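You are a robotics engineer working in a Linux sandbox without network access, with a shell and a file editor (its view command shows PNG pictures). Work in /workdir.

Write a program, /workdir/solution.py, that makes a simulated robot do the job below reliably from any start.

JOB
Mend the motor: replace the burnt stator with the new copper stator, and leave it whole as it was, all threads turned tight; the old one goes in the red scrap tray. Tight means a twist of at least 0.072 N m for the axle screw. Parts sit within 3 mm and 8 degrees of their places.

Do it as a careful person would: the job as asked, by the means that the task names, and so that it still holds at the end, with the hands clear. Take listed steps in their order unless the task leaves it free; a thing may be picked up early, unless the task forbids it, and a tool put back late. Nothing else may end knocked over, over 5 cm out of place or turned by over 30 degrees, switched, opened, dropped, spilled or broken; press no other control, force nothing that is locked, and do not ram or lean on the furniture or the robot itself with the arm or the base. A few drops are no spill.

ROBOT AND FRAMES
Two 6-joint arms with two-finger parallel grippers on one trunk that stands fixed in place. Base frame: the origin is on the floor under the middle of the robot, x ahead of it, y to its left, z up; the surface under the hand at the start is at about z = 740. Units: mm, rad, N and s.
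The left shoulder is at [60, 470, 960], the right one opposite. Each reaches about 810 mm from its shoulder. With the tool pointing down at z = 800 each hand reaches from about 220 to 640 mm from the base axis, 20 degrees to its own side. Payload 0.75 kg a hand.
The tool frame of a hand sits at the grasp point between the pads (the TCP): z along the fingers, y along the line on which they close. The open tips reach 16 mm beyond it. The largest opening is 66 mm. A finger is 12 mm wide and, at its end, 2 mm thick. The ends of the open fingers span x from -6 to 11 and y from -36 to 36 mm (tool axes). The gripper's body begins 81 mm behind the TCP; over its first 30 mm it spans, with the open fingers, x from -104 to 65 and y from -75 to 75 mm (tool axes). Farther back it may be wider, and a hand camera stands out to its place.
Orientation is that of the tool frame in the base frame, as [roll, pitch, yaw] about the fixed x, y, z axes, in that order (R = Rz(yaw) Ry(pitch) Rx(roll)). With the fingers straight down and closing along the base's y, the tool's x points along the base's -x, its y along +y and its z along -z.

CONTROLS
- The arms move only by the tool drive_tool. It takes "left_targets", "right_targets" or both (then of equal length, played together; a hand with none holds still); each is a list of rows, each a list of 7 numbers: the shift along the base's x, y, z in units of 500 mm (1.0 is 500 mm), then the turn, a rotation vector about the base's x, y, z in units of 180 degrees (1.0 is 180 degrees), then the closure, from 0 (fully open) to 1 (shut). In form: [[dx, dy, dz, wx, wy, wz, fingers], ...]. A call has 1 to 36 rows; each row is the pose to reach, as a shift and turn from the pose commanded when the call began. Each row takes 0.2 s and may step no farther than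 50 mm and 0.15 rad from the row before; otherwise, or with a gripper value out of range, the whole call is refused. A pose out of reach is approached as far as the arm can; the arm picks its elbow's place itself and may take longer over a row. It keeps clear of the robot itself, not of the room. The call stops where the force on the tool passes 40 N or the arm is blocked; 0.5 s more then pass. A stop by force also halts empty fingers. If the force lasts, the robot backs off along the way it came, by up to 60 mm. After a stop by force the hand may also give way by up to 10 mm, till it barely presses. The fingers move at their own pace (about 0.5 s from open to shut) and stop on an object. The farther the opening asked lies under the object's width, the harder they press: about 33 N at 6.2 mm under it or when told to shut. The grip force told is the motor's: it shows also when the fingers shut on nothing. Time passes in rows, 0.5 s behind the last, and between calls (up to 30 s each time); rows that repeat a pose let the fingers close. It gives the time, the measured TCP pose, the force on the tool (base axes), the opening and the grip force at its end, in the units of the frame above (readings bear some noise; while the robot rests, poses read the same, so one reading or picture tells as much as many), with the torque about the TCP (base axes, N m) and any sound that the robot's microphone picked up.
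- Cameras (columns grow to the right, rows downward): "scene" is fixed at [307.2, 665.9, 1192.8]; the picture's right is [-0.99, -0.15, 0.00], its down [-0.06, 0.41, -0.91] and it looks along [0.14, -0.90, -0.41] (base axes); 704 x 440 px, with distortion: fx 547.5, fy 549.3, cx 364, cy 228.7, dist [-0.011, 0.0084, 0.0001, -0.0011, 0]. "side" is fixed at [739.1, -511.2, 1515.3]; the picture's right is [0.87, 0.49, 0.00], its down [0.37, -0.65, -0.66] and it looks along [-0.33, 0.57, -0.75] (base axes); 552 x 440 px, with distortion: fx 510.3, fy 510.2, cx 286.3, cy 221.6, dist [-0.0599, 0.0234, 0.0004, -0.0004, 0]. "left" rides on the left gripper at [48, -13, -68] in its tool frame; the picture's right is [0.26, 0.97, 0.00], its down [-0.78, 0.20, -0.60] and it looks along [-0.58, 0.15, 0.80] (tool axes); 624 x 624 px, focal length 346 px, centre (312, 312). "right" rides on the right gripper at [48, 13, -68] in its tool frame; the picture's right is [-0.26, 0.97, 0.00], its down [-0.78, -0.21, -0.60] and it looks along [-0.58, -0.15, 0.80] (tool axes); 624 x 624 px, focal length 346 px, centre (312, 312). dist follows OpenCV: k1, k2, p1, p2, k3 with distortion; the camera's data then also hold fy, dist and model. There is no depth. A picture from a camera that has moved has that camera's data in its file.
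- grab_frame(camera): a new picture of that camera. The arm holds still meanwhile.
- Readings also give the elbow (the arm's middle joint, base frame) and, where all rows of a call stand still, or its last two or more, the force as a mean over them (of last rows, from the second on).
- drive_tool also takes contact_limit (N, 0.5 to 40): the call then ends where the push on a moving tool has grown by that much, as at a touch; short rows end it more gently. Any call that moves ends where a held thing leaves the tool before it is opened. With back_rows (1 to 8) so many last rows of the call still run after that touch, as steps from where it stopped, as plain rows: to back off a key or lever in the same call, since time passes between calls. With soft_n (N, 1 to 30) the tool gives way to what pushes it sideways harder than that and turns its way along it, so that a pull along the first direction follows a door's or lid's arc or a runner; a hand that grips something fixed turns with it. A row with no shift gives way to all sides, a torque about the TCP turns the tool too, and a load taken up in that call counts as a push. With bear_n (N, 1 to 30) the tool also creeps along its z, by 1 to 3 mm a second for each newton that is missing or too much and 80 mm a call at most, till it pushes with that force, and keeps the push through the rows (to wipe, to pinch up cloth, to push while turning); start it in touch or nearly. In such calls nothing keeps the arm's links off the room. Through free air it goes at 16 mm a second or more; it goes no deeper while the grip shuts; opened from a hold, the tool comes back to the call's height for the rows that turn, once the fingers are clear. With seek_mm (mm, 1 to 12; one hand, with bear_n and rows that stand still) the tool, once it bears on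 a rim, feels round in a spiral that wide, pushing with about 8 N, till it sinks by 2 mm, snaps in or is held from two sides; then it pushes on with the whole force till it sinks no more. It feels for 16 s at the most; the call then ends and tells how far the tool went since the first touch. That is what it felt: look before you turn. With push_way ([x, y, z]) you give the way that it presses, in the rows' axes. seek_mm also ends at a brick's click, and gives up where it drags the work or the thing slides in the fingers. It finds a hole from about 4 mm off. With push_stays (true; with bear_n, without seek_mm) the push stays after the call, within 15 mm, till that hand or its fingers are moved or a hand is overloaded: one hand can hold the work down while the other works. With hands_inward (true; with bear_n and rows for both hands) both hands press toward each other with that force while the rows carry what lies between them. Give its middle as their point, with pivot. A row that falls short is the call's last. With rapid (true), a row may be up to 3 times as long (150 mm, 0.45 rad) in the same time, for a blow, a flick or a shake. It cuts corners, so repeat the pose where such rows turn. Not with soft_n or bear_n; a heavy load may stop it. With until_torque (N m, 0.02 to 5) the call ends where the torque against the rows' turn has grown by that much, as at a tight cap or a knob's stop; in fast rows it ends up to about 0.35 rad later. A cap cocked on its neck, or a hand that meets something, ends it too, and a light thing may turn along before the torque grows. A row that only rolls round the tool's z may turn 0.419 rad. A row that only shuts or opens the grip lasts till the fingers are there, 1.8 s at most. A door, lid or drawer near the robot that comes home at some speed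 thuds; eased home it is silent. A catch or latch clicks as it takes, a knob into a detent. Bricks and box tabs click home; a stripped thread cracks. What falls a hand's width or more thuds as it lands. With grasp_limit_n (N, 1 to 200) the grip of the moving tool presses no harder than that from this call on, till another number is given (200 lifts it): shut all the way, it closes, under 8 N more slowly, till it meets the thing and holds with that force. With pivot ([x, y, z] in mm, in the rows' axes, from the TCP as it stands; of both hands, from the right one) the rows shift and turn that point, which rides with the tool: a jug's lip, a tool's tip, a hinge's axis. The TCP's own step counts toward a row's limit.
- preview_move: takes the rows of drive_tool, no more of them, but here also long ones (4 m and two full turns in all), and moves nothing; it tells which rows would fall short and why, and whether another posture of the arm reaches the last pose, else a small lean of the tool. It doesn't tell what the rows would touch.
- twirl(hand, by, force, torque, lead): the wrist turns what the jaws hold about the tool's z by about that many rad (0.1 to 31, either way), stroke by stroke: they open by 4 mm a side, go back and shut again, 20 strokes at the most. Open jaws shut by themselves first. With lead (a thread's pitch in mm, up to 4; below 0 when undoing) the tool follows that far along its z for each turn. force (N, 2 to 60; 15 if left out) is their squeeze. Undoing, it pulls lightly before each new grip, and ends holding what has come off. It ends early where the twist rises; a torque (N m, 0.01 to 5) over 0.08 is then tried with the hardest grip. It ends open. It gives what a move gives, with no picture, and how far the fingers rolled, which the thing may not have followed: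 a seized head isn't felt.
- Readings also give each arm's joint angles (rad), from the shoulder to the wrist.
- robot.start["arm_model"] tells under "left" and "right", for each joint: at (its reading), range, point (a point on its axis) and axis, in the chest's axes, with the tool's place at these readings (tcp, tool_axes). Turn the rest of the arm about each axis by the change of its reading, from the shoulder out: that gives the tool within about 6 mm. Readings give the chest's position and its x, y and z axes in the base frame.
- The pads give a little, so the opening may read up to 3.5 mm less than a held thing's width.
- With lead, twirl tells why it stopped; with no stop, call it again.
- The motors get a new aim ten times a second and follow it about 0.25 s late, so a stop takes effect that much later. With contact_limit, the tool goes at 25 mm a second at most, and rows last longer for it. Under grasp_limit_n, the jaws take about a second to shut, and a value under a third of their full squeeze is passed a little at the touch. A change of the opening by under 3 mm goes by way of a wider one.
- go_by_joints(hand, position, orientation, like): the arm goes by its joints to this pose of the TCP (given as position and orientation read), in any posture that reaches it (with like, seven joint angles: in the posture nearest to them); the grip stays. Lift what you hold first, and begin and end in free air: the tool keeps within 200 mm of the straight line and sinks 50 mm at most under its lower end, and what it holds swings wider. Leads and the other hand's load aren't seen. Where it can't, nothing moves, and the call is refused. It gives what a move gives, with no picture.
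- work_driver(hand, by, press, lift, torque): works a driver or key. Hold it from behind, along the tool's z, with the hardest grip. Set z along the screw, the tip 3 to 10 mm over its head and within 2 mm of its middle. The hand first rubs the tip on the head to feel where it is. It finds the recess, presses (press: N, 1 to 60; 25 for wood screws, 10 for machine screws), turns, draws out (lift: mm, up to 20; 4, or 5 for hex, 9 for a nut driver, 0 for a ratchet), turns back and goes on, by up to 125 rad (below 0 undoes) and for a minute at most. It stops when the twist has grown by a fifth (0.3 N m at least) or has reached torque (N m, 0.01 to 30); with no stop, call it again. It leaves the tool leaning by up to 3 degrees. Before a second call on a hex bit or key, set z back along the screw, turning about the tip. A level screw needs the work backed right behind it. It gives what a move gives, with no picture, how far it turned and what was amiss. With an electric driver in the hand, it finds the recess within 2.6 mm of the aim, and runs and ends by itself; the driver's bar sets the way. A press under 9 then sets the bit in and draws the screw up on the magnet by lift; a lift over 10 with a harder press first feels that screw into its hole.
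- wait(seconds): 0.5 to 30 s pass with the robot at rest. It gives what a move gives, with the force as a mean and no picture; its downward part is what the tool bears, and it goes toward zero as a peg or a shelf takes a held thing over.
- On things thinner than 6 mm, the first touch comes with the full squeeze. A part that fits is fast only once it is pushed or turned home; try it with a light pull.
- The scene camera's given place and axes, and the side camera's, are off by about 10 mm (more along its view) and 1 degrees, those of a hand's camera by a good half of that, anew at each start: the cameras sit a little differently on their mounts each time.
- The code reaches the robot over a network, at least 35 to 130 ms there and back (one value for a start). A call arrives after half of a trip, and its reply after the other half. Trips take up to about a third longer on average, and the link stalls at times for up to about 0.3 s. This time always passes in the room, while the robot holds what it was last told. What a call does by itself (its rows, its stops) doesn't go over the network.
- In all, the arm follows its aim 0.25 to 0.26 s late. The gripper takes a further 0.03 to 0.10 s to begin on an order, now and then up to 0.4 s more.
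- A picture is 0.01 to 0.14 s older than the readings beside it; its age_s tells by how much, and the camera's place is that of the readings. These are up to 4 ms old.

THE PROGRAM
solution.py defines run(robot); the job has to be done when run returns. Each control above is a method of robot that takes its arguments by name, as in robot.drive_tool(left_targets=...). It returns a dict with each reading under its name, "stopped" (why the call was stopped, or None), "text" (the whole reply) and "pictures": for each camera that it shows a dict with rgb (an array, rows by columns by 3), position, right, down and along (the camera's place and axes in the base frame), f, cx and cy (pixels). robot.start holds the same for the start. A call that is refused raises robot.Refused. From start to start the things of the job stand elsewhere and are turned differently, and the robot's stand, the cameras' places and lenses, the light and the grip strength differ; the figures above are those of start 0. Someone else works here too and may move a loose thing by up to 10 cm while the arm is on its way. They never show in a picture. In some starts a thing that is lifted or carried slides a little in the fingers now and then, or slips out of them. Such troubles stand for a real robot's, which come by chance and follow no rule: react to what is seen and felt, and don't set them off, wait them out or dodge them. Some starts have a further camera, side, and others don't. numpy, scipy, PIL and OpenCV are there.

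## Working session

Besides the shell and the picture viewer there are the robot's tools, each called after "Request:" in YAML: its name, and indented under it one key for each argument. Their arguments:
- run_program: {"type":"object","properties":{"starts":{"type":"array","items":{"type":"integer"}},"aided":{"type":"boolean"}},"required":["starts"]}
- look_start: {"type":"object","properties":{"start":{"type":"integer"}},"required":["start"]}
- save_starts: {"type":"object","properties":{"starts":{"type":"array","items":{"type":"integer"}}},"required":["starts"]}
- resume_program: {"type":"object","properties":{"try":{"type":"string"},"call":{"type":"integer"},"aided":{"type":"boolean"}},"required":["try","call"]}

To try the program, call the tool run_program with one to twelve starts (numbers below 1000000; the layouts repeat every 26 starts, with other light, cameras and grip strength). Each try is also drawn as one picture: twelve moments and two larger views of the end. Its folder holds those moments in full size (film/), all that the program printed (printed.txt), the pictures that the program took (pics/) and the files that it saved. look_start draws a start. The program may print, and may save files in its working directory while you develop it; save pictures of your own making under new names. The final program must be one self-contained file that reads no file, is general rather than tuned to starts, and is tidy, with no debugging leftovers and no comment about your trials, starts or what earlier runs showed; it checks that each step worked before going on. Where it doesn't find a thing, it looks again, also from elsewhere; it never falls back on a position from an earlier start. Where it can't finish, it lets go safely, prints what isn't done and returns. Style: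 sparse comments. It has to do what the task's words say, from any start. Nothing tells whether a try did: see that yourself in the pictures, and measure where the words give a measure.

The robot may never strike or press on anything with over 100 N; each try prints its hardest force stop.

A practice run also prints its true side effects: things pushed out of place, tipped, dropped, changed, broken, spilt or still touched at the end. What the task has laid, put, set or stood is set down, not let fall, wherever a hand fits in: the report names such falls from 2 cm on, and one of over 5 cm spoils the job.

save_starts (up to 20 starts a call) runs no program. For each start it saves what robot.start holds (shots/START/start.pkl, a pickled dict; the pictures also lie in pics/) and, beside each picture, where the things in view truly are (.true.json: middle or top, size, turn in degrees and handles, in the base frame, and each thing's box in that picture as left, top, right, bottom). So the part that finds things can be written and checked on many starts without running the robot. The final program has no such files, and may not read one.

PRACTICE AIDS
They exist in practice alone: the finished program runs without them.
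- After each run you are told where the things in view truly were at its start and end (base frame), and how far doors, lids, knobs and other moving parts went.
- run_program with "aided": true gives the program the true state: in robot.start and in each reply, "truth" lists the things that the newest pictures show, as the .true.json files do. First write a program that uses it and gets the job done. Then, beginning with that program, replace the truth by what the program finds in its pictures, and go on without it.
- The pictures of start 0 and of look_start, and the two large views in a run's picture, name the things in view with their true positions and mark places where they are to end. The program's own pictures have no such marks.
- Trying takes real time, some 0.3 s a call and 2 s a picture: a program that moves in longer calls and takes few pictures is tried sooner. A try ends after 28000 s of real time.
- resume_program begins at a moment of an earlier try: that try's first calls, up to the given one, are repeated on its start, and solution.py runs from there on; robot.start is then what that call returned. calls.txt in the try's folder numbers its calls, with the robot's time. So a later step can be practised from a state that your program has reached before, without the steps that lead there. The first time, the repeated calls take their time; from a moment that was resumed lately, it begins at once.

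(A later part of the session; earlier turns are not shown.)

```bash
        return max(fits, key=lambda fit: fit.match + fit.share + fit.count / 200, default=None)

    def sight(self, thing, shot, shift=8.):
        """Measure a thing anew; tells how far it is from where it was thought to be."""
        fit = thing.fit(shot, thing.R, thing.t, (shift, shift, 4), (.015, .015, .2))
        if not fit:
            raise Lost(thing)
        moved = norm(fit.t - thing.t)
        thing.R, thing.t = levelled(fit.R) if tilt(fit.R) < .1 else fit.R, fit.t
        return moved

    def anchor(self, arm, shot):
        """Put the site where this picture shows the motor's base."""
        fit = fit_outline(shot, base_outline, np.eye(3), np.zeros(3), [2, 2, 1.5, .004, .004, .01], (9, 6, 4, 2.5, 1.5, 1.5))
        if fit.share > .6 and fit.count > 25:
            arm.shift_site(fit.t)
            arm.place_camera(shot)
            if arm.load:
                arm.carry_along()

    def nearer_arm(self, place):
        return self.right if self.right.slack(place, facing(self.right.outward(place), .4)) > 0 else self.left

    def hunt(self, thing):
        """Look for a thing round its last place, then all over the table."""
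        def shots():
            if last is not None:
                arm = self.busy or self.nearer_arm(last)
                for height, back, turn in ((120, 30, 0), (170, 90, 0), (170, 30, 1.2), (170, 30, -1.2)):
                    yield self.look_at(arm, last * [1, 1, 0], height, back, turn)
            for arm in (self.right, self.left):
                for x, y, yaw in LOOKOUTS:
                    self.travel(arm, *arm.to_site(vec(x, -y * arm.side, 1000), facing(-yaw * arm.side)))
                    yield self.look(arm)

        last = thing.t
        for shot in shots():
            fit = isinstance(thing, Part) and not thing.vague and thing.fit(shot, thing.home, vec(0, 0, thing.seat), (4, 4, 4), (.02, .02, 1))
            fit = fit or self.best_find(thing, [shot])
            if fit:
                thing.R, thing.t = fit.R, fit.t
                self.bench.add(shot)
                return self.inspect(thing) if isinstance(thing, Part) else None
        raise Trouble(f"can't find the {thing.name}")

    def inspect(self, part):
        """Tilt shows best at a slant, so look from two sides."""
        arm, finds = self.nearer_arm(part.t), []
        for turn in (0, -1.1, 1.1):
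            shot = self.look_at(arm, part.t, 65, 40, turn)
            fit = part.fit(shot, levelled(part.R), part.t, (14, 14, 9), part.doubt)
            if fit:
                slant = np.arccos(unit(shot.t - fit.t) @ fit.R[:, 2])
                finds.append((min(slant, .6) + fit.share, fit))
                if len(finds) > 1 or (slant > .45 and fit.share > .85):
                    break
        if not finds:
            raise Lost(part)
        fit = max(finds, key=lambda find: find[0])[1]
        part.R, part.t = levelled(fit.R) if tilt(fit.R) < .1 else fit.R, fit.t

    def costs(self, arm, p, R, width, skip=()):
        """How awkward it is to work at these places with the tool's axes R; infinite where it can't be done."""
        p = np.atleast_2d(p)
        aside = np.abs(wrap(np.array([arm.outward(a) for a in p]) - heading_of(R)))
        slack = np.minimum(arm.slack(p, R), arm.slack(p + 25 * UP, R))
        costs = np.where((slack > 6) & (aside < 2.6), np.maximum(14 - slack, 0) * .03, np.inf)
        costs += .3 * (abs(wrap(heading_of(R) - self.heading)) if arm is self.right and self.heading is not None else aside)
        able = np.isfinite(costs)
        if able.any():
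            at, above = (self.bench.clearance(arm, p[able] + rise * UP, R, width, skip) for rise in (0, 10))
            costs[able] += np.where(at > -3, .15 * np.maximum(10 - above, 0), np.inf)
        return costs

    @staticmethod
    def grasp(part, yaw, lean):
        R = part.R @ facing(yaw, lean)
        return part.t - part.depth * part.R[:, 2] - R @ PAD, R

    def best_grasp(self, arm, part):
        """Cost, yaw and lean of the easiest grasp; the yaws put the pads on a stator's teeth."""
        return min((4 * abs(lean) + self.costs(arm, *self.grasp(part, yaw, lean), part.opening, (part,))[0], yaw, lean)
                   for lean in np.arange(0, .65, .1) for yaw in np.arange(12) * np.pi / 6)

    def take(self, arm, part):
        cost, yaw, lean = self.best_grasp(arm, part)
        if cost == np.inf:
            raise Trouble(f"the {arm.hand} hand can't get at the {part.name}")
        mounted = part.mounted
        arm.grip(part.opening)
        p, R = self.grasp(part, yaw, lean)
        self.travel(arm, p + HOVER * part.R[:, 2], R)
        for rise, side in ((24, 2.), (0, .7), (None, 0)):
            shot = arm.look()
            if mounted:
                self.anchor(arm, shot)
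            if not (mounted and part.vague) and self.sight(part, shot) > (4 if rise is None else 12):
                raise Lost(part, 'has been moved')
            if rise is not None:
                p, R = self.grasp(part, yaw, lean)
                arm.land(p + rise * part.R[:, 2], R, side, 1.4 * side, 4, 12 * part.R[:, 2], worst=9)
        if norm(arm.p - p) > 4:
            raise Trouble(f"the fingers don't get round the {part.name}")
        arm.grip(0)
        if abs(arm.width - part.width) > 2.5:
            raise Lost(part, "isn't in the grip as it should be")
        if mounted:
            part.home = levelled(part.R)
        arm.hold(part)
        arm.held[1][1] = 0
        self.lift(arm, mounted)

    def lift(self, arm, mounted):
        part, (p, R) = arm.load, arm.pose
        under = FLANGE[0] + part.radius + 6 - norm(part.t[:2])
        if not mounted and under > 0 and part.t[2] < FLANGE[1]:
            p = p + under * unit(part.t * [1, 1, 0]) + 2 * UP
            arm.move(p, R, step=3)
        clear = AXLE + 8 + part.height - part.seat if mounted else 20
        for rise in (7, 14, clear):
            arm.move(arm.within_reach(p + rise * UP, R), R, step=4 if rise < 15 else 8)
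            if arm.p[2] < p[2] + rise - 7.5:
                arm.move(p, R, step=4)
                self.release(arm)
                raise Stuck(f"the {part.name} doesn't come up")

    def release(self, arm):
        arm.relax()
        part = arm.let_go()
        arm.grip(part.opening)
        p, R = arm.pose
        arm.move(arm.within_reach(p + HOVER * UP, R), R, step=12)

    def best_set_down(self, arm, places, costs):
        """Cost, place and tool axes of the easiest way to stand the load on one of the places."""
        order = np.argsort(costs)
        flat = rot(between(arm.R @ arm.held[0][:, 2], UP)) @ arm.R
        best = np.inf, None, None
        for base in [spin(-heading_of(flat)) @ flat] + [facing(0, lean) for lean in np.arange(0, .65, .1)]:
            tipped = tilt(base @ arm.held[0])
            for yaw in np.arange(12) * np.pi / 6 if tipped < .32 else ():
                R, extra = spin(yaw) @ base, 5 * tipped
                able = order[(arm.slack(self.standing(arm, places[order], R), R) > 6) & (costs[order] + extra < best[0])][:40]
                if len(able):
                    total = costs[able] + extra + self.costs(arm, self.standing(arm, places[able], R), R, arm.load.opening)
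                    if total.min() < best[0]:
                        best = total.min(), places[able[total.argmin()]], R
        return best

    @staticmethod
    def standing(arm, place, R):
        """The tool's position at which its load just touches the ground at place."""
        body = (arm.load.body() @ arm.held[0].T + arm.held[1]) @ R.T
        return place - np.r_[body[:, :2].mean(0), body[:, 2].min()]

    def set_down(self, arm, place, R):
        p = self.standing(arm, place, R)
        arm.land(p + 9 * UP, R, 2, 2, 2)
        for depth in (7, 13, 19):
            arm.move(p - depth * UP, R, step=4)
            if arm.p[2] - p[2] > 3.5 - depth:
                break
        if arm.p[2] - p[2] > 4.5:
            arm.move(p + 30 * UP, R, step=10)
            return False
        part = arm.load
        self.release(arm)
        part.R, part.t = levelled(part.R), np.r_[part.t[:2], place[2] + part.height]
        return True

    def park(self, arm, taker):
        """Stand the load on the bare table, where the arm taker can take it straight from above."""
        part = arm.load
        for _ in range(5):
            arm.carry_along()
            places, room = self.bench.spots(part)
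            costs = np.linalg.norm(places[:, :2] - part.t[:2], axis=1) / 200 + np.maximum(40 - room, 0) / 25
            costs += np.clip(16 - taker.slack(places + 20 * UP, DOWN), 0, None) / 12
            for other in self.bench.parts:
                if other is not part and other.t is not None and not other.mounted:
                    costs += np.maximum((140 if other is self.copper else 90) - np.linalg.norm(places - other.t, axis=1), 0) / 40
            cost, place, R = self.best_set_down(arm, places, costs)
            if cost == np.inf:
                break
            self.travel(arm, self.standing(arm, place, R) + 40 * UP, R)
            shot = self.look(arm)
            if shot.share('table', place + grid((part.radius + 4,) * 2 + (0,), 4), unseen=1.) > .85 and self.set_down(arm, place, R):
                return self.sight(part, arm.look())
            self.bench.rule_out(place, 30)
        raise Trouble(f'no place to put the {part.name}')
E
cat > src/g_job.py <<'E'


# The screw stands this far along the tool's x, so that its head lies well on the pads.
PINCH = 1.5


class Job(Hands):
    def __init__(self, robot):
        super().__init__(robot)
        self.on_washer = None

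    def survey(self):
        """Find the motor, calibrate each arm on it, and map the table."""
        right, left = self.right, self.left
        left.jump(left.joints_for(*left.to_site(vec(300, 400, 1020), facing(0))))
        shots = []
        for x, y, yaw in LOOKOUTS:
            p, R = right.to_site(vec(x, y, 1000), facing(yaw))
            right.move(p, R) if right.in_step else right.jump(right.joints_for(p, R))
            shots.append(right.look())
        self.busy = right
        fits = [fit for fit in (spot_motor(shot, np.arange(-1.5, 1.6, .1)) for shot in shots) if fit]
        if not fits:
            raise Trouble("can't find the motor")
        best = max(fits, key=lambda fit: fit.count)
        right.shift_site(best.t * [1, 1, 0])
        right.site = right.site[0] @ spin(azimuth(best.R[:, 0])), right.site[1]
        self.calibrate(right, shots, ((70, 190, -.6, .1), (100, 175, -.2, .3), (25, 180, -1.2, 0), (10, 120, -.6, 0)))
        left.site, left_shots = right.site, []
        for x, y, yaw in LOOKOUTS[1::3]:
            self.travel(left, *left.to_site(vec(x, -y, 1000), facing(-yaw)))
            left_shots.append(left.look())
        self.calibrate(left, left_shots, ((300, 215, 0, .35), (220, 190, .5, .35), (170, 170, -.4, .3), (130, 140, 0, .4)))
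        for thing in (self.tray, self.copper):
            fit = self.best_find(thing, shots + left_shots)
            if fit:
                thing.R, thing.t = fit.R, fit.t
        self.bench.redraw()
        self.heading = heading_of(self.grasp(self.burnt, self.best_grasp(right, self.burnt)[1], 0)[1])

    def calibrate(self, arm, shots, stances):
        def use(shot):
            arm.place_camera(shot)
            fit = spot_motor(shot, (-.1, 0, .1))
            if fit and norm(fit.t[:2]) < (30 if arm.views else 90):
                arm.calibrate(shot, fit)

        def chart():
            for shot in shots if arm.views else ():
                arm.place_camera(shot)
                self.bench.add(shot)

        for shot in shots:
            use(shot)
        if arm is self.right:
            chart()
        for back, height, turn, lean in stances:
            outward = arm.outward(np.zeros(3))
            R = facing(outward + turn, lean)
            p = arm.within_reach(height * UP - back * spin(outward)[:, 0], R)
            while p[2] < CEILING and self.bench.clearance(arm, p, R, OPEN) < 1.5 * MARGIN:
                p = arm.within_reach(p + 8 * UP, R)
            self.travel(arm, p, R)
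            shots.append(arm.look())
            use(shots[-1])
        if len(arm.views) < 2 or np.abs(arm.offsets).max() > .16:
            arm.views, arm.offsets = [], np.zeros(6)
            raise Trouble(f"the {arm.hand} hand doesn't see the motor well enough")
        chart()

    def over_screw(self, roll):
        """Bring the open fingers over the screw with the wrist at roll; tells how far the screw stands out."""
        arm = self.right
        arm.grip(26)
        near = self.busy is arm and norm(arm.p[:2]) < 8 and arm.p[2] < SCREW + 25 and tilt(arm.R) < .03
        if not (near and arm.in_step):
            R = levelled(arm.R) if near else facing(arm.outward(np.zeros(3)) - roll)
            self.travel(arm, self.bell.t + 46 * UP, R)
            arm.jump(arm.joints_for(self.bell.t + 40 * UP, R))
        arm.roll(roll)
        shot = arm.look()
        self.sight(self.bell, shot, 5)
        rise = self.bell.screw_height(shot)
        if rise is None:
            raise Trouble("can't see the screw's head")
        return rise, shot

    def pinch(self, lift):
        """Shut the fingers on the screw's head, their tips this far above the washer."""
        arm = self.right
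        R = levelled(arm.R)
        axis = self.bell.t - PINCH * R[:, 0]
        if lift == 0 or self.on_washer is None:
            arm.land(axis + 27 * UP, R, .6, 1, rise=8 * UP)
            arm.grip(13)
            arm.move(axis + 20.5 * UP, R, step=2.5)
            self.on_washer = float(np.clip(arm.p[2] - axis[2], 22.5, 26))
            p = np.r_[axis[:2], arm.p[2] - .8]
        else:
            p = axis + (self.on_washer + lift) * UP
            miss = arm.p - p
            if norm(miss[:2]) > .9 or abs(miss[2]) > .3 + lift / 4:
                arm.land(p, R, .6, .5, rise=8 * UP)
        arm.play([np.r_[(arm.joints_for(p, R) + arm.sag)[:5], arm.aim[5]]])
        arm.grip(0)
        return 6.5 < arm.width < 10

    def undo_screw(self):
        highest, turned = -1, False
        for _ in range(18):
            rise, _ = self.over_screw(ROLL)
            if turned and 3 < rise < highest + .3:
                return
            highest = max(highest, rise)
            turned = self.pinch(0 if rise < .4 else 1 + min(rise, 4) / 2) and self.right.roll(-ROLL)
        raise Trouble("the screw doesn't come out")

    def drive_screw(self):
        for _ in range(18):
            rise, _ = self.over_screw(-ROLL)
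            if rise < .35:
                return
            if self.pinch(1 + min(rise, 4) / 2):
                self.right.roll(min(ROLL, -ROLL + 2 * np.pi * rise / .8 + .5))
        raise Trouble("the screw doesn't go in")

    def tighten(self):
        """Short turns with the hardest grip, till the head no longer follows the fingers."""
        before, stalls = None, 0
        for _ in range(12):
            rise, shot = self.over_screw(-ROLL)
            recess = self.bell.recess(shot)
            stalls = stalls + 1 if before is not None and rise < .5 and np.corrcoef(recess, before)[0, 1] > .93 else 0
            if stalls == 2:
                return
            before = recess if self.pinch(0) else None
            if before is not None:
                self.right.roll(1.1 - ROLL)
        raise Trouble("the screw doesn't get tight")

    def take_off(self, part):
        arm = self.right
        if arm.load is not part:
            if not part.mounted:
                return
            try:
                self.take(arm, part)
            except Stuck:
                if part is self.bell:
                    self.undo_screw()
                raise
        self.park(arm, arm)

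    def scrap(self):
        part, tray = self.burnt, self.tray
        for _ in range(8):
            if tray.t is None:
                self.hunt(tray)
            arm = next((arm for arm in (self.right, self.left) if arm.load is part), None)
            if arm is None:
                if tray.holds(part.t):
                    return
                arm = self.right if part.mounted else self.arm_for(part, self.nearer_arm(tray.t))
                self.take(arm, part)
            places = tray.places(part.radius + 6)
            cost, place, R = self.best_set_down(arm, places, np.linalg.norm(places - tray.t, axis=1) / 40)
            if cost == np.inf:
                self.park(arm, self.left if arm is self.right else self.right)
                self.take(self.left if arm is self.right else self.right, part)
                continue
            self.travel(arm, self.standing(arm, place, R) + 75 * UP, R)
            if self.sight(tray, self.look(arm), 20) < 6:
                self.travel(arm, self.standing(arm, place, R) + 45 * UP, R)
                if self.set_down(arm, place, R):
                    self.sight(part, arm.look())
        raise Trouble("the burnt stator isn't in the tray")

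    def arm_for(self, part, wanted):
        return min((self.right, self.left), key=lambda arm: self.best_grasp(arm, part)[0] + (arm is not wanted))

    def seat_pose(self, part):
        """Cost and tool axes with which the right hand best holds its load upright on the axle, turned as it was."""
        arm, options = self.right, []
        for turn in np.arange(0, 6.2, part.period or np.pi / 6):
            R = spin(turn) @ part.home @ arm.held[0].T
            p = part.seat * UP - R @ arm.held[1]
            reach = arm.slack(p + 60 * UP, R) > 0 and tilt(R) < .2
            options.append((self.costs(arm, p, R, part.opening, self.bench.parts)[0] if reach else np.inf, R))
        return min(options, key=lambda option: option[0])

    def fetch(self, part):
        """Get a part into the right hand so that it can go on the axle, by way of the table if need be."""
        right = self.right
        for _ in range(4):
            if part not in (right.load, self.left.load):
                if part.t is None:
                    self.hunt(part)
                elif part is self.copper and not part.inspected:
                    self.inspect(part)
                self.take(self.arm_for(part, right), part)
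            arm = right if right.load is part else self.left
            self.look(arm)
            if arm is right and self.seat_pose(part)[0] < np.inf:
                return
            self.park(arm, right)
        raise Trouble(f"can't get a good hold of the {part.name}")

    def put_on(self, part):
        arm = self.right
        if part.mounted and arm.load is not part:
            return
        self.fetch(part)
        R = self.seat_pose(part)[1]
        clear = AXLE + part.height - part.seat

        def at(rise):
            return (part.seat + rise) * UP - R @ arm.held[1]

        self.travel(arm, at(clear + 18), R)
        self.anchor(arm, self.look(arm))
        for attempt in range(7):
            for _ in range(3):
                cost, R = self.seat_pose(part)
                if cost == np.inf:
                    raise Trouble(f'the {part.name} has turned in the fingers')
                arm.land(at(part.entry + 4), R, .35, 1, worst=6)
                self.anchor(arm, self.look(arm))
                foot = part.t - part.height * part.R[:, 2]
                if norm(foot[:2]) < .5 and tilt(part.R) < .04:
                    break
            for rise in np.r_[np.arange(part.entry - 6, 2, -8), -5]:
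                arm.move(at(rise), R, step=2.5)
                left = arm.p[2] - at(0)[2]
                if left > max(rise + 4, 1.8):
                    break
            else:
                self.release(arm)
                shot = arm.look()
                self.anchor(arm, shot)
                self.sight(part, shot, 4)
                if not part.mounted:
                    raise Trouble(f"the {part.name} doesn't sit on the axle")
                return
            arm.move(at(part.entry + 10), R, step=6)
        raise Trouble(f"the {part.name} doesn't go on the axle")

    def recover(self):
        arm = self.busy
        if arm:
            if not arm.load:
                arm.relax()
                arm.grip(min(OPEN, arm.width + 14))
            p, R = arm.pose
            if p[2] < 130:
                arm.move(arm.within_reach(p + 45 * UP, R), R, step=10)

    def attempt(self, step, *args):
        lost = None
        for remaining in range(5, -1, -1):
            try:
                if lost:
                    self.hunt(lost)
                lost = None
                return step(*args)
            except Trouble as trouble:
                if not remaining:
                    raise
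                print(f'{trouble}; trying again')
                lost = getattr(trouble, 'thing', lost)
                self.recover()

    def steps(self):
        return [('look over the table', self.survey), ('undo the screw', self.undo_screw),
                ('take off the rotor bell', self.take_off, self.bell), ('take off the bearing', self.take_off, self.bearing),
                ('put the burnt stator in the tray', self.scrap), ('put on the copper stator', self.put_on, self.copper),
                ('put on the bearing', self.put_on, self.bearing), ('put on the rotor bell', self.put_on, self.bell),
                ('turn in the screw', self.drive_screw), ('tighten the screw', self.tighten)]

    def withdraw(self):
        arm = self.busy
        if arm:
            if arm.load:
                self.park(arm, arm)
            self.recover()
            self.rest(arm)
E
python3 - <<'E'
s=open('/workdir/src/b_edges.py').read()
s=s.replace('''    def share(self, name, P):''','''    def share(self, name, P, unseen=0.):''').replace("if seen.sum() > len(p) / 4 else 0.","if seen.sum() > len(p) / 4 else unseen")
a=s.index("def cover_fingers")
s=s[:a]+'''def cover(shot, P):
    hull = cv2.convexHull(np.rint(shot.project(P)).astype(np.int32))
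    cv2.fillConvexPoly(shot.covered, hull, 1)
    cv2.polylines(shot.covered, [hull], True, 1, 9)


def cover_fingers(shot, p, R, width):
    a, b, c = FINGER
    corners = np.array([a[1], b[0], b[1], c[0] + 5.2 * (c[1] - c[0]), a[1] + 5.2 * (a[0] - a[1]), [24, 30, -44]])
    for side in (-1, 1):
        cover(shot, ((corners + [0, width / 2, 0]) * [1, side, 1]) @ R.T + p)
'''
open('/workdir/src/b_edges.py','w').write(s)
s=open('/workdir/src/c_arm.py').read()
s=s.replace('''class Lost(Trouble):''','''class Stuck(Trouble):
    pass


class Lost(Trouble):''')
open('/workdir/src/c_arm.py','w').write(s)
s=open('/workdir/src/d_things.py').read()
s=s.replace('''    def search(self, shot):
        for t, area, hull''','''    def places(self, inset):
        """Places on its floor that keep this far from its walls."""
        return grid((*np.subtract(self.half, 3 + inset), 0), 4) @ self.R.T + np.r_[self.t[:2], self.floor]

    def holds(self, place):
        return (np.abs((place - self.t) @ self.R)[:2] < self.half).all() and place[2] < self.t[2] + 10

    def search(self, shot):
        for t, area, hull''')
s=s.replace("        self.home = np.eye(3)\n","        self.home, self.inspected = np.eye(3), False\n")
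s=s.replace("radius, height, seat, depth, width, opening = 20., 17., 42., 7., 39.6, 56.","radius, height, seat, entry, depth, width, opening = 20., 17., 42., 36., 7., 39.6, 56.")
s=s.replace("radius, height, seat, depth, width, opening = 11., 11., 53., 3., 20.4, 36.","radius, height, seat, entry, depth, width, opening = 11., 11., 53., 19., 3., 20.4, 36.")
s=s.replace("radius, height, seat, depth, width, opening = 24.3, 32., 58., 12., 48.2, OPEN","radius, height, seat, entry, depth, width, opening = 24.3, 32., 58., 16., 12., 48.2, OPEN")
s=s.replace('''    """A part that goes on the axle: seat is the height of its top there, depth that of the grip below its top."""''','''    """A part of the motor. Its top sits at seat; going on, it first touches entry higher. It is gripped depth below its top."""''')
s+='''
    def recess(self, shot):
        """The grey values of the tight screw's recess."""
        fit = fit_outline(shot, screw_outline, self.R, self.t + (SCREW - self.seat) * UP, [.3, .3, .3, .01, .01, .01], (3, 2, 1.5))
        P = grid((2.4, 2.4, 0), .3)
        return sample(cv2.GaussianBlur(shot.image.mean(2), (0, 0), 1), shot.project(P[np.linalg.norm(P, axis=1) < 2.4] + fit.t))
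'''
open('/workdir/src/d_things.py','w').write(s)
s=open('/workdir/src/f_hands.py').read()
s=s.replace('''        fit = max(finds, key=lambda find: find[0])[1]
''','''        fit, part.inspected = max(finds, key=lambda find: find[0])[1], True
''')
open('/workdir/src/f_hands.py','w').write(s)
E
cat > main.py <<'E'


def run(robot):
    job = Job(robot)
    steps = job.steps()
    try:
        while steps:
            job.attempt(*steps[0][1:])
            steps.pop(0)
    except (Trouble, robot.Refused) as trouble:
        print(f'Gave up: {trouble}. Not done: ' + '; '.join(step[0] for step in steps) + '.')
    try:
        job.attempt(job.withdraw)
    except (Trouble, robot.Refused) as trouble:
        print(f'The hands are not clear: {trouble}.')
E
cat > dbg.py <<'E'


import pickle, builtins, time, os, sys, types, traceback
np.set_printoptions(precision=2, suppress=True, linewidth=220)
LOG = []
_G = globals()
_f = open('out.txt', 'w')
def print(*a, **k):
    builtins.print(*a, **k, file=_f, flush=True)
NAMES = {'rotor bell': 'rotor bell', 'bearing': 'ball bearing', 'copper stator': 'copper stator', 'burnt stator': 'burnt stator', 'scrap tray': 'red scrap tray'}
class Spy:
    def __init__(s, robot):
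        global SPY
        SPY = s; s.r = robot; s.start = robot.start; s.Refused = robot.Refused; s.known = {}; s.n = 0; s.t = 0; s.motor = None; s.take(robot.start)
    def take(s, r):
        s.t = r.get('t', s.t)
        for t in r.get('truth') or []:
            if 'centre' in t: s.known[t['name']] = dict(t, n=s.n)
        if s.motor is None and 'rotor bell' in s.known: s.motor = np.array(s.known['rotor bell']['centre']) * [1, 1, 0] + [0, 0, 750]
    def __getattr__(s, name):
        f = getattr(s.r, name)
        def g(**k):
            s.n += 1
            try: r = f(**k)
            except s.Refused as e:
                print('  #%d %s REFUSED' % (s.n, name), e); raise
            s.take(r)
            extra = [l for l in r['text'].split('\n') if not l.startswith(('left_', 'right_', 'chest', 't:', 'taken', 'right joints', 'left joints', 'stopped in'))]
            if extra or r['stopped']: print('  #%d %.0fs %s' % (s.n, s.t, name), {a: b for a, b in k.items() if 'targets' not in a and name != 'go_by_joints'}, r['stopped'], extra)
            return r
        return g
    def true(s, name):
        t = s.known.get(NAMES.get(name, name))
        return '' if not t else 'TRUE %s y%d t%d (%d)' % (np.array(t['centre']) - s.motor, t['yaw'], t['tilt'], s.n - t['n'])
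TAG = ['']
def wrapm(cls, name, after=None, before=None):
    f = getattr(cls, name)
    def g(self, *a, **k):
        n = SPY.n
        if before: before(self, *a, **k)
        r = f(self, *a, **k)
        if after: after(self, r, SPY.n - n, *a, **k)
        return r
    setattr(cls, name, g)
def _lk(self, s, n):
    s.log = dict(n=SPY.n, hand=self.hand, tag=TAG[0], R=s.R, t=s.t, q=s.q, w=self.width, pose=self.pose, site=self.site, balance=self.balance, held=self.load and self.held, load=self.load and self.load.name,
        truth={k: (v['centre'], v['yaw'], v['tilt']) for k, v in SPY.known.items()}, motor=SPY.motor, mount=self.mount, offsets=self.offsets, time=SPY.t, fits=[]); LOG.append(s.log)
wrapm(Arm, 'look', _lk)
wrapm(Arm, 'place_camera', lambda self, r, n, s: hasattr(s, 'log') and s.log.update(R=s.R, t=s.t, pose=self.place(s.q), site=self.site))
wrapm(Arm, 'land', lambda self, r, n, p, R, *a, **k: print('      land', r, n, 'at', p, 'miss', self.p - p, np.degrees(rotvec(self.R @ R.T)).round(1), 'sag', (self.sag * 1000).round(0)))
wrapm(Arm, 'calibrate', lambda self, r, n, s, f: print('    cal', self.hand, '%.2f' % f.share, f.count, f.t, 'site', self.site[1], np.degrees(self.offsets)))
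wrapm(Arm, 'shift_site', lambda self, r, n, by: print('      shift', by))
def _fit(self, f, n, shot, R, t, *a, **k):
    if f and hasattr(shot, 'log'):
        P = self.outline((shot.t - f.t) @ f.R)[0]; shot.log['marks'] = np.vstack([shot.log.get('marks', np.zeros((0, 2))), shot.project(P @ f.R.T + f.t)]); shot.log['fits'].append((self.name, f.R, f.t))
    if TAG[0] != 'survey': print('      #%d fit' % SPY.n, self.name, *(('m%.2f s%.2f n%d' % (f.match, f.share, f.count), f.t, 'd', f.t - t, np.degrees(between(UP, f.R[:, 2]))[:2].round(1), 'y%.1f' % np.degrees(azimuth(f.R[:, 0]))) if f else ('NONE', t)), SPY.true(self.name))
wrapm(Thing, 'fit', _fit)
wrapm(Hands, 'travel', lambda self, r, n, arm, p, R: print('    #%d travel' % SPY.n, arm.hand, n, p.round(0), 'yaw %.0f lean %.0f' % (np.degrees(heading_of(R)), np.degrees(tilt(R))), 'miss', (arm.p - p).round(0)))
wrapm(Hands, 'best_grasp', lambda self, r, n, arm, part: print('    grasp', arm.hand, part.name, np.array(r)))
wrapm(Hands, 'best_set_down', lambda self, r, n, arm, *a: print('    spot', arm.hand, '%.2f' % r[0], r[1]))
wrapm(Hands, 'lift', lambda self, r, n, arm, m: print('    lifted', arm.p, 'w', arm.width, 'held', arm.held[1]), lambda self, arm, m: print('    #%d gripped' % SPY.n, arm.p, 'w', arm.width))
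wrapm(Hands, 'measure_load', lambda self, r, n, arm, s: print('      held', arm.held[1], np.degrees(between(-UP, arm.held[0][:, 2]))[:2].round(1), 'w', arm.width))
wrapm(Hands, 'release', None, lambda self, arm: (arm.carry_along(), print('    #%d release at' % SPY.n, arm.load.t, 'F', arm.reading('contact_force'))))
wrapm(Hands, 'hunt', None, lambda self, t: print('  HUNT', t.name, t.t))
wrapm(Job, 'over_screw', lambda self, r, n, roll: print('    #%d screw %.2f' % (SPY.n, r[0]), SPY.true('axle screw'), SPY.true('brass cup washer')))
wrapm(Job, 'pinch', lambda self, r, n, lift: print('    pinch %.1f' % lift, r, n, 'w', self.right.width, self.right.p - self.bell.t, 'rest %.2f' % self.on_washer))
def _reg():
    m = types.ModuleType(_G['__name__']); m.__dict__.update(_G); sys.modules[_G['__name__']] = m
def save(job, i):
    _reg(); job.right.robot = job.left.robot = None
    pickle.dump((SPY.n, SPY.motor, SPY.known, job), open('state_%s.pkl' % i, 'wb')); job.right.robot = job.left.robot = SPY
def load(path):
    _reg(); SPY.n, SPY.motor, SPY.known, job = pickle.load(open(path, 'rb')); job.right.robot = job.left.robot = SPY
    return job
RESUME = None
STOP = 99
def run(robot):
    robot = Spy(robot); t0 = time.time()
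    try:
        job, first = (load('/workdir/runs/%s/state_%d.pkl' % RESUME), RESUME[1]) if RESUME else (Job(robot), 0)
        for i, (name, *step) in enumerate(job.steps() + [('withdraw', job.withdraw)]):
            if i < first or STOP <= i: continue
            save(job, i); TAG[0] = step[0].__name__ + (' ' + step[1].name if step[1:] else '')
            print('STEP %d %s: call %d, %.0f s, real %.0f s' % (i, name, SPY.n, SPY.t, time.time() - t0))
            job.attempt(*step)
            if i == 0: print('   things', job.tray.t, job.copper.t, 'driver', job.bench.driver, 'heading', np.degrees(job.heading), job.right.mount_known, job.left.mount_known)
        print('DONE call %d, %.0f s, real %.0f s' % (SPY.n, SPY.t, time.time() - t0))
    except Exception: print(traceback.format_exc())
    finally: pickle.dump(LOG, open('log.pkl', 'wb'))
E
cat > b.sh <<'E'
#!/bin/bash
# b.sh [python lines appended to the debug build]; b.sh final -> the plain program
cd /workdir
if [ "$1" = final ]; then cat src/*.py main.py > solution.py; else cat src/*.py dbg.py > solution.py; [ -f "$1" ] && cat "$1" >> solution.py || echo "$1" >> solution.py; fi
python3 -m py_compile solution.py; python3 -m pyflakes solution.py 2>/dev/null
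E
./b.sh ""; wc -l solution.py
```

```text
1599 solution.py
```

```bash
cd /workdir && wc -l src/*.py main.py dbg.py && cat b.sh && cat src/a_geom.py
```

```text
  115 src/a_geom.py
  260 src/b_edges.py
  243 src/c_arm.py
  242 src/d_things.py
   90 src/e_bench.py
  274 src/f_hands.py
  285 src/g_job.py
   15 main.py
   89 dbg.py
 1613 total
#!/bin/bash
# b.sh [python lines appended to the debug build]; b.sh final -> the plain program
cd /workdir
if [ "$1" = final ]; then cat src/*.py main.py > solution.py; else cat src/*.py dbg.py > solution.py; [ -f "$1" ] && cat "$1" >> solution.py || echo "$1" >> solution.py; fi
python3 -m py_compile solution.py; python3 -m pyflakes solution.py 2>/dev/null
"""Replace the burnt stator of the lift motor: strip the axle, swap the stator, rebuild, tighten."""
import copy

import cv2
import numpy as np
from scipy.ndimage import gaussian_filter1d
from scipy.spatial.transform import Rotation

UP = np.array([0., 0., 1.])
DOWN = np.diag([-1., 1., -1.])
JOINTS = [0, 1, 3, 4, 5, 6]


class Trouble(Exception):
    pass


def vec(*v):
    return np.array(v, float)


def norm(v):
    return float(np.linalg.norm(v))


def unit(v):
    return v / (np.linalg.norm(v, axis=-1, keepdims=True) + 1e-12)


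def rot(v):
    return Rotation.from_rotvec(v).as_matrix()


def rotvec(R):
    return Rotation.from_matrix(R).as_rotvec()


def spin(angle):
    return rot([0, 0, angle])


def orthonormal(R):
    u, _, v = np.linalg.svd(R)
    return u @ v


def between(a, b):
    """The least turn that takes direction a to b."""
    axis = np.cross(a, b)
    return unit(axis) * np.arctan2(norm(axis), a @ b)


def tilt(R):
    return float(np.arccos(np.clip(abs(R[2, 2]), 0, 1)))


def levelled(R):
    return rot(between(R[:, 2], UP * np.sign(R[2, 2]))) @ R


def azimuth(v):
    return float(np.arctan2(v[1], v[0]))


def wrap(a, period=2 * np.pi):
    return (a + period / 2) % period - period / 2


def facing(yaw, lean=0.):
    """Tool axes with the fingers down, the camera looking toward yaw and the tips swung that way by lean."""
    return spin(yaw) @ rot([0, -lean, 0]) @ DOWN


class Chain:
    def __init__(self, model, chest):
        self.at = np.array(model['at'])[JOINTS]
        self.limits = np.array(model['range'])[JOINTS]
        self.points = np.array(model['point'])[JOINTS] + chest
        self.axes = unit(np.array(model['axis'])[JOINTS])
        self.tcp = np.array(model['tcp']) + chest
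        self.R = orthonormal(np.array(model['tool_axes']).T)
        self.shoulder = self.points[1]
        upper, self.forearm = self.points[2] - self.shoulder, norm(self.points[4] - self.points[2])
        self.span = norm(upper) + self.forearm
        self.hand = norm(self.tcp - self.points[4])
        lowest = rot(self.axes[1] * (self.limits[1, 1] - self.at[1])) @ upper
        self.lowest_elbow = norm(lowest[:2]), lowest[2]

    def forward(self, q):
        R, t, axes, points = np.eye(3), np.zeros(3), [], []
        turns = Rotation.from_rotvec(self.axes * (q - self.at)[:, None]).as_matrix()
        for axis, point, Q in zip(self.axes, self.points, turns):
            axes.append(R @ axis)
            points.append(R @ point + t)
            t = t + R @ (point - Q @ point)
            R = R @ Q
        p = R @ self.tcp + t
        return p, R @ self.R, np.vstack([np.cross(axes, p - np.array(points)).T, np.transpose(axes)])

    def inverse(self, p, R, q):
        q = np.array(q, float)
        for _ in range(40):
            p0, R0, J = self.forward(q)
            step = np.linalg.lstsq(J, np.r_[p - p0, rotvec(R @ R0.T)], rcond=None)[0]
            q += step / max(1, np.abs(step).max() / .3)
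            q[2] = max(q[2], .3)
            if np.abs(step).max() < 1e-6:
                break
        return q

    def slack(self, p, R):
        """How much farther the wrist could go from the shoulder at this tool pose."""
        wrist, (elbow_r, elbow_z) = p - self.hand * R[..., 2] - self.shoulder, self.lowest_elbow
        r, z = np.linalg.norm(wrist[..., :2], axis=-1), wrist[..., 2]
        return np.where(z * elbow_r > r * elbow_z, self.span - np.hypot(r, z), self.forearm - np.hypot(r - elbow_r, z - elbow_z))
```

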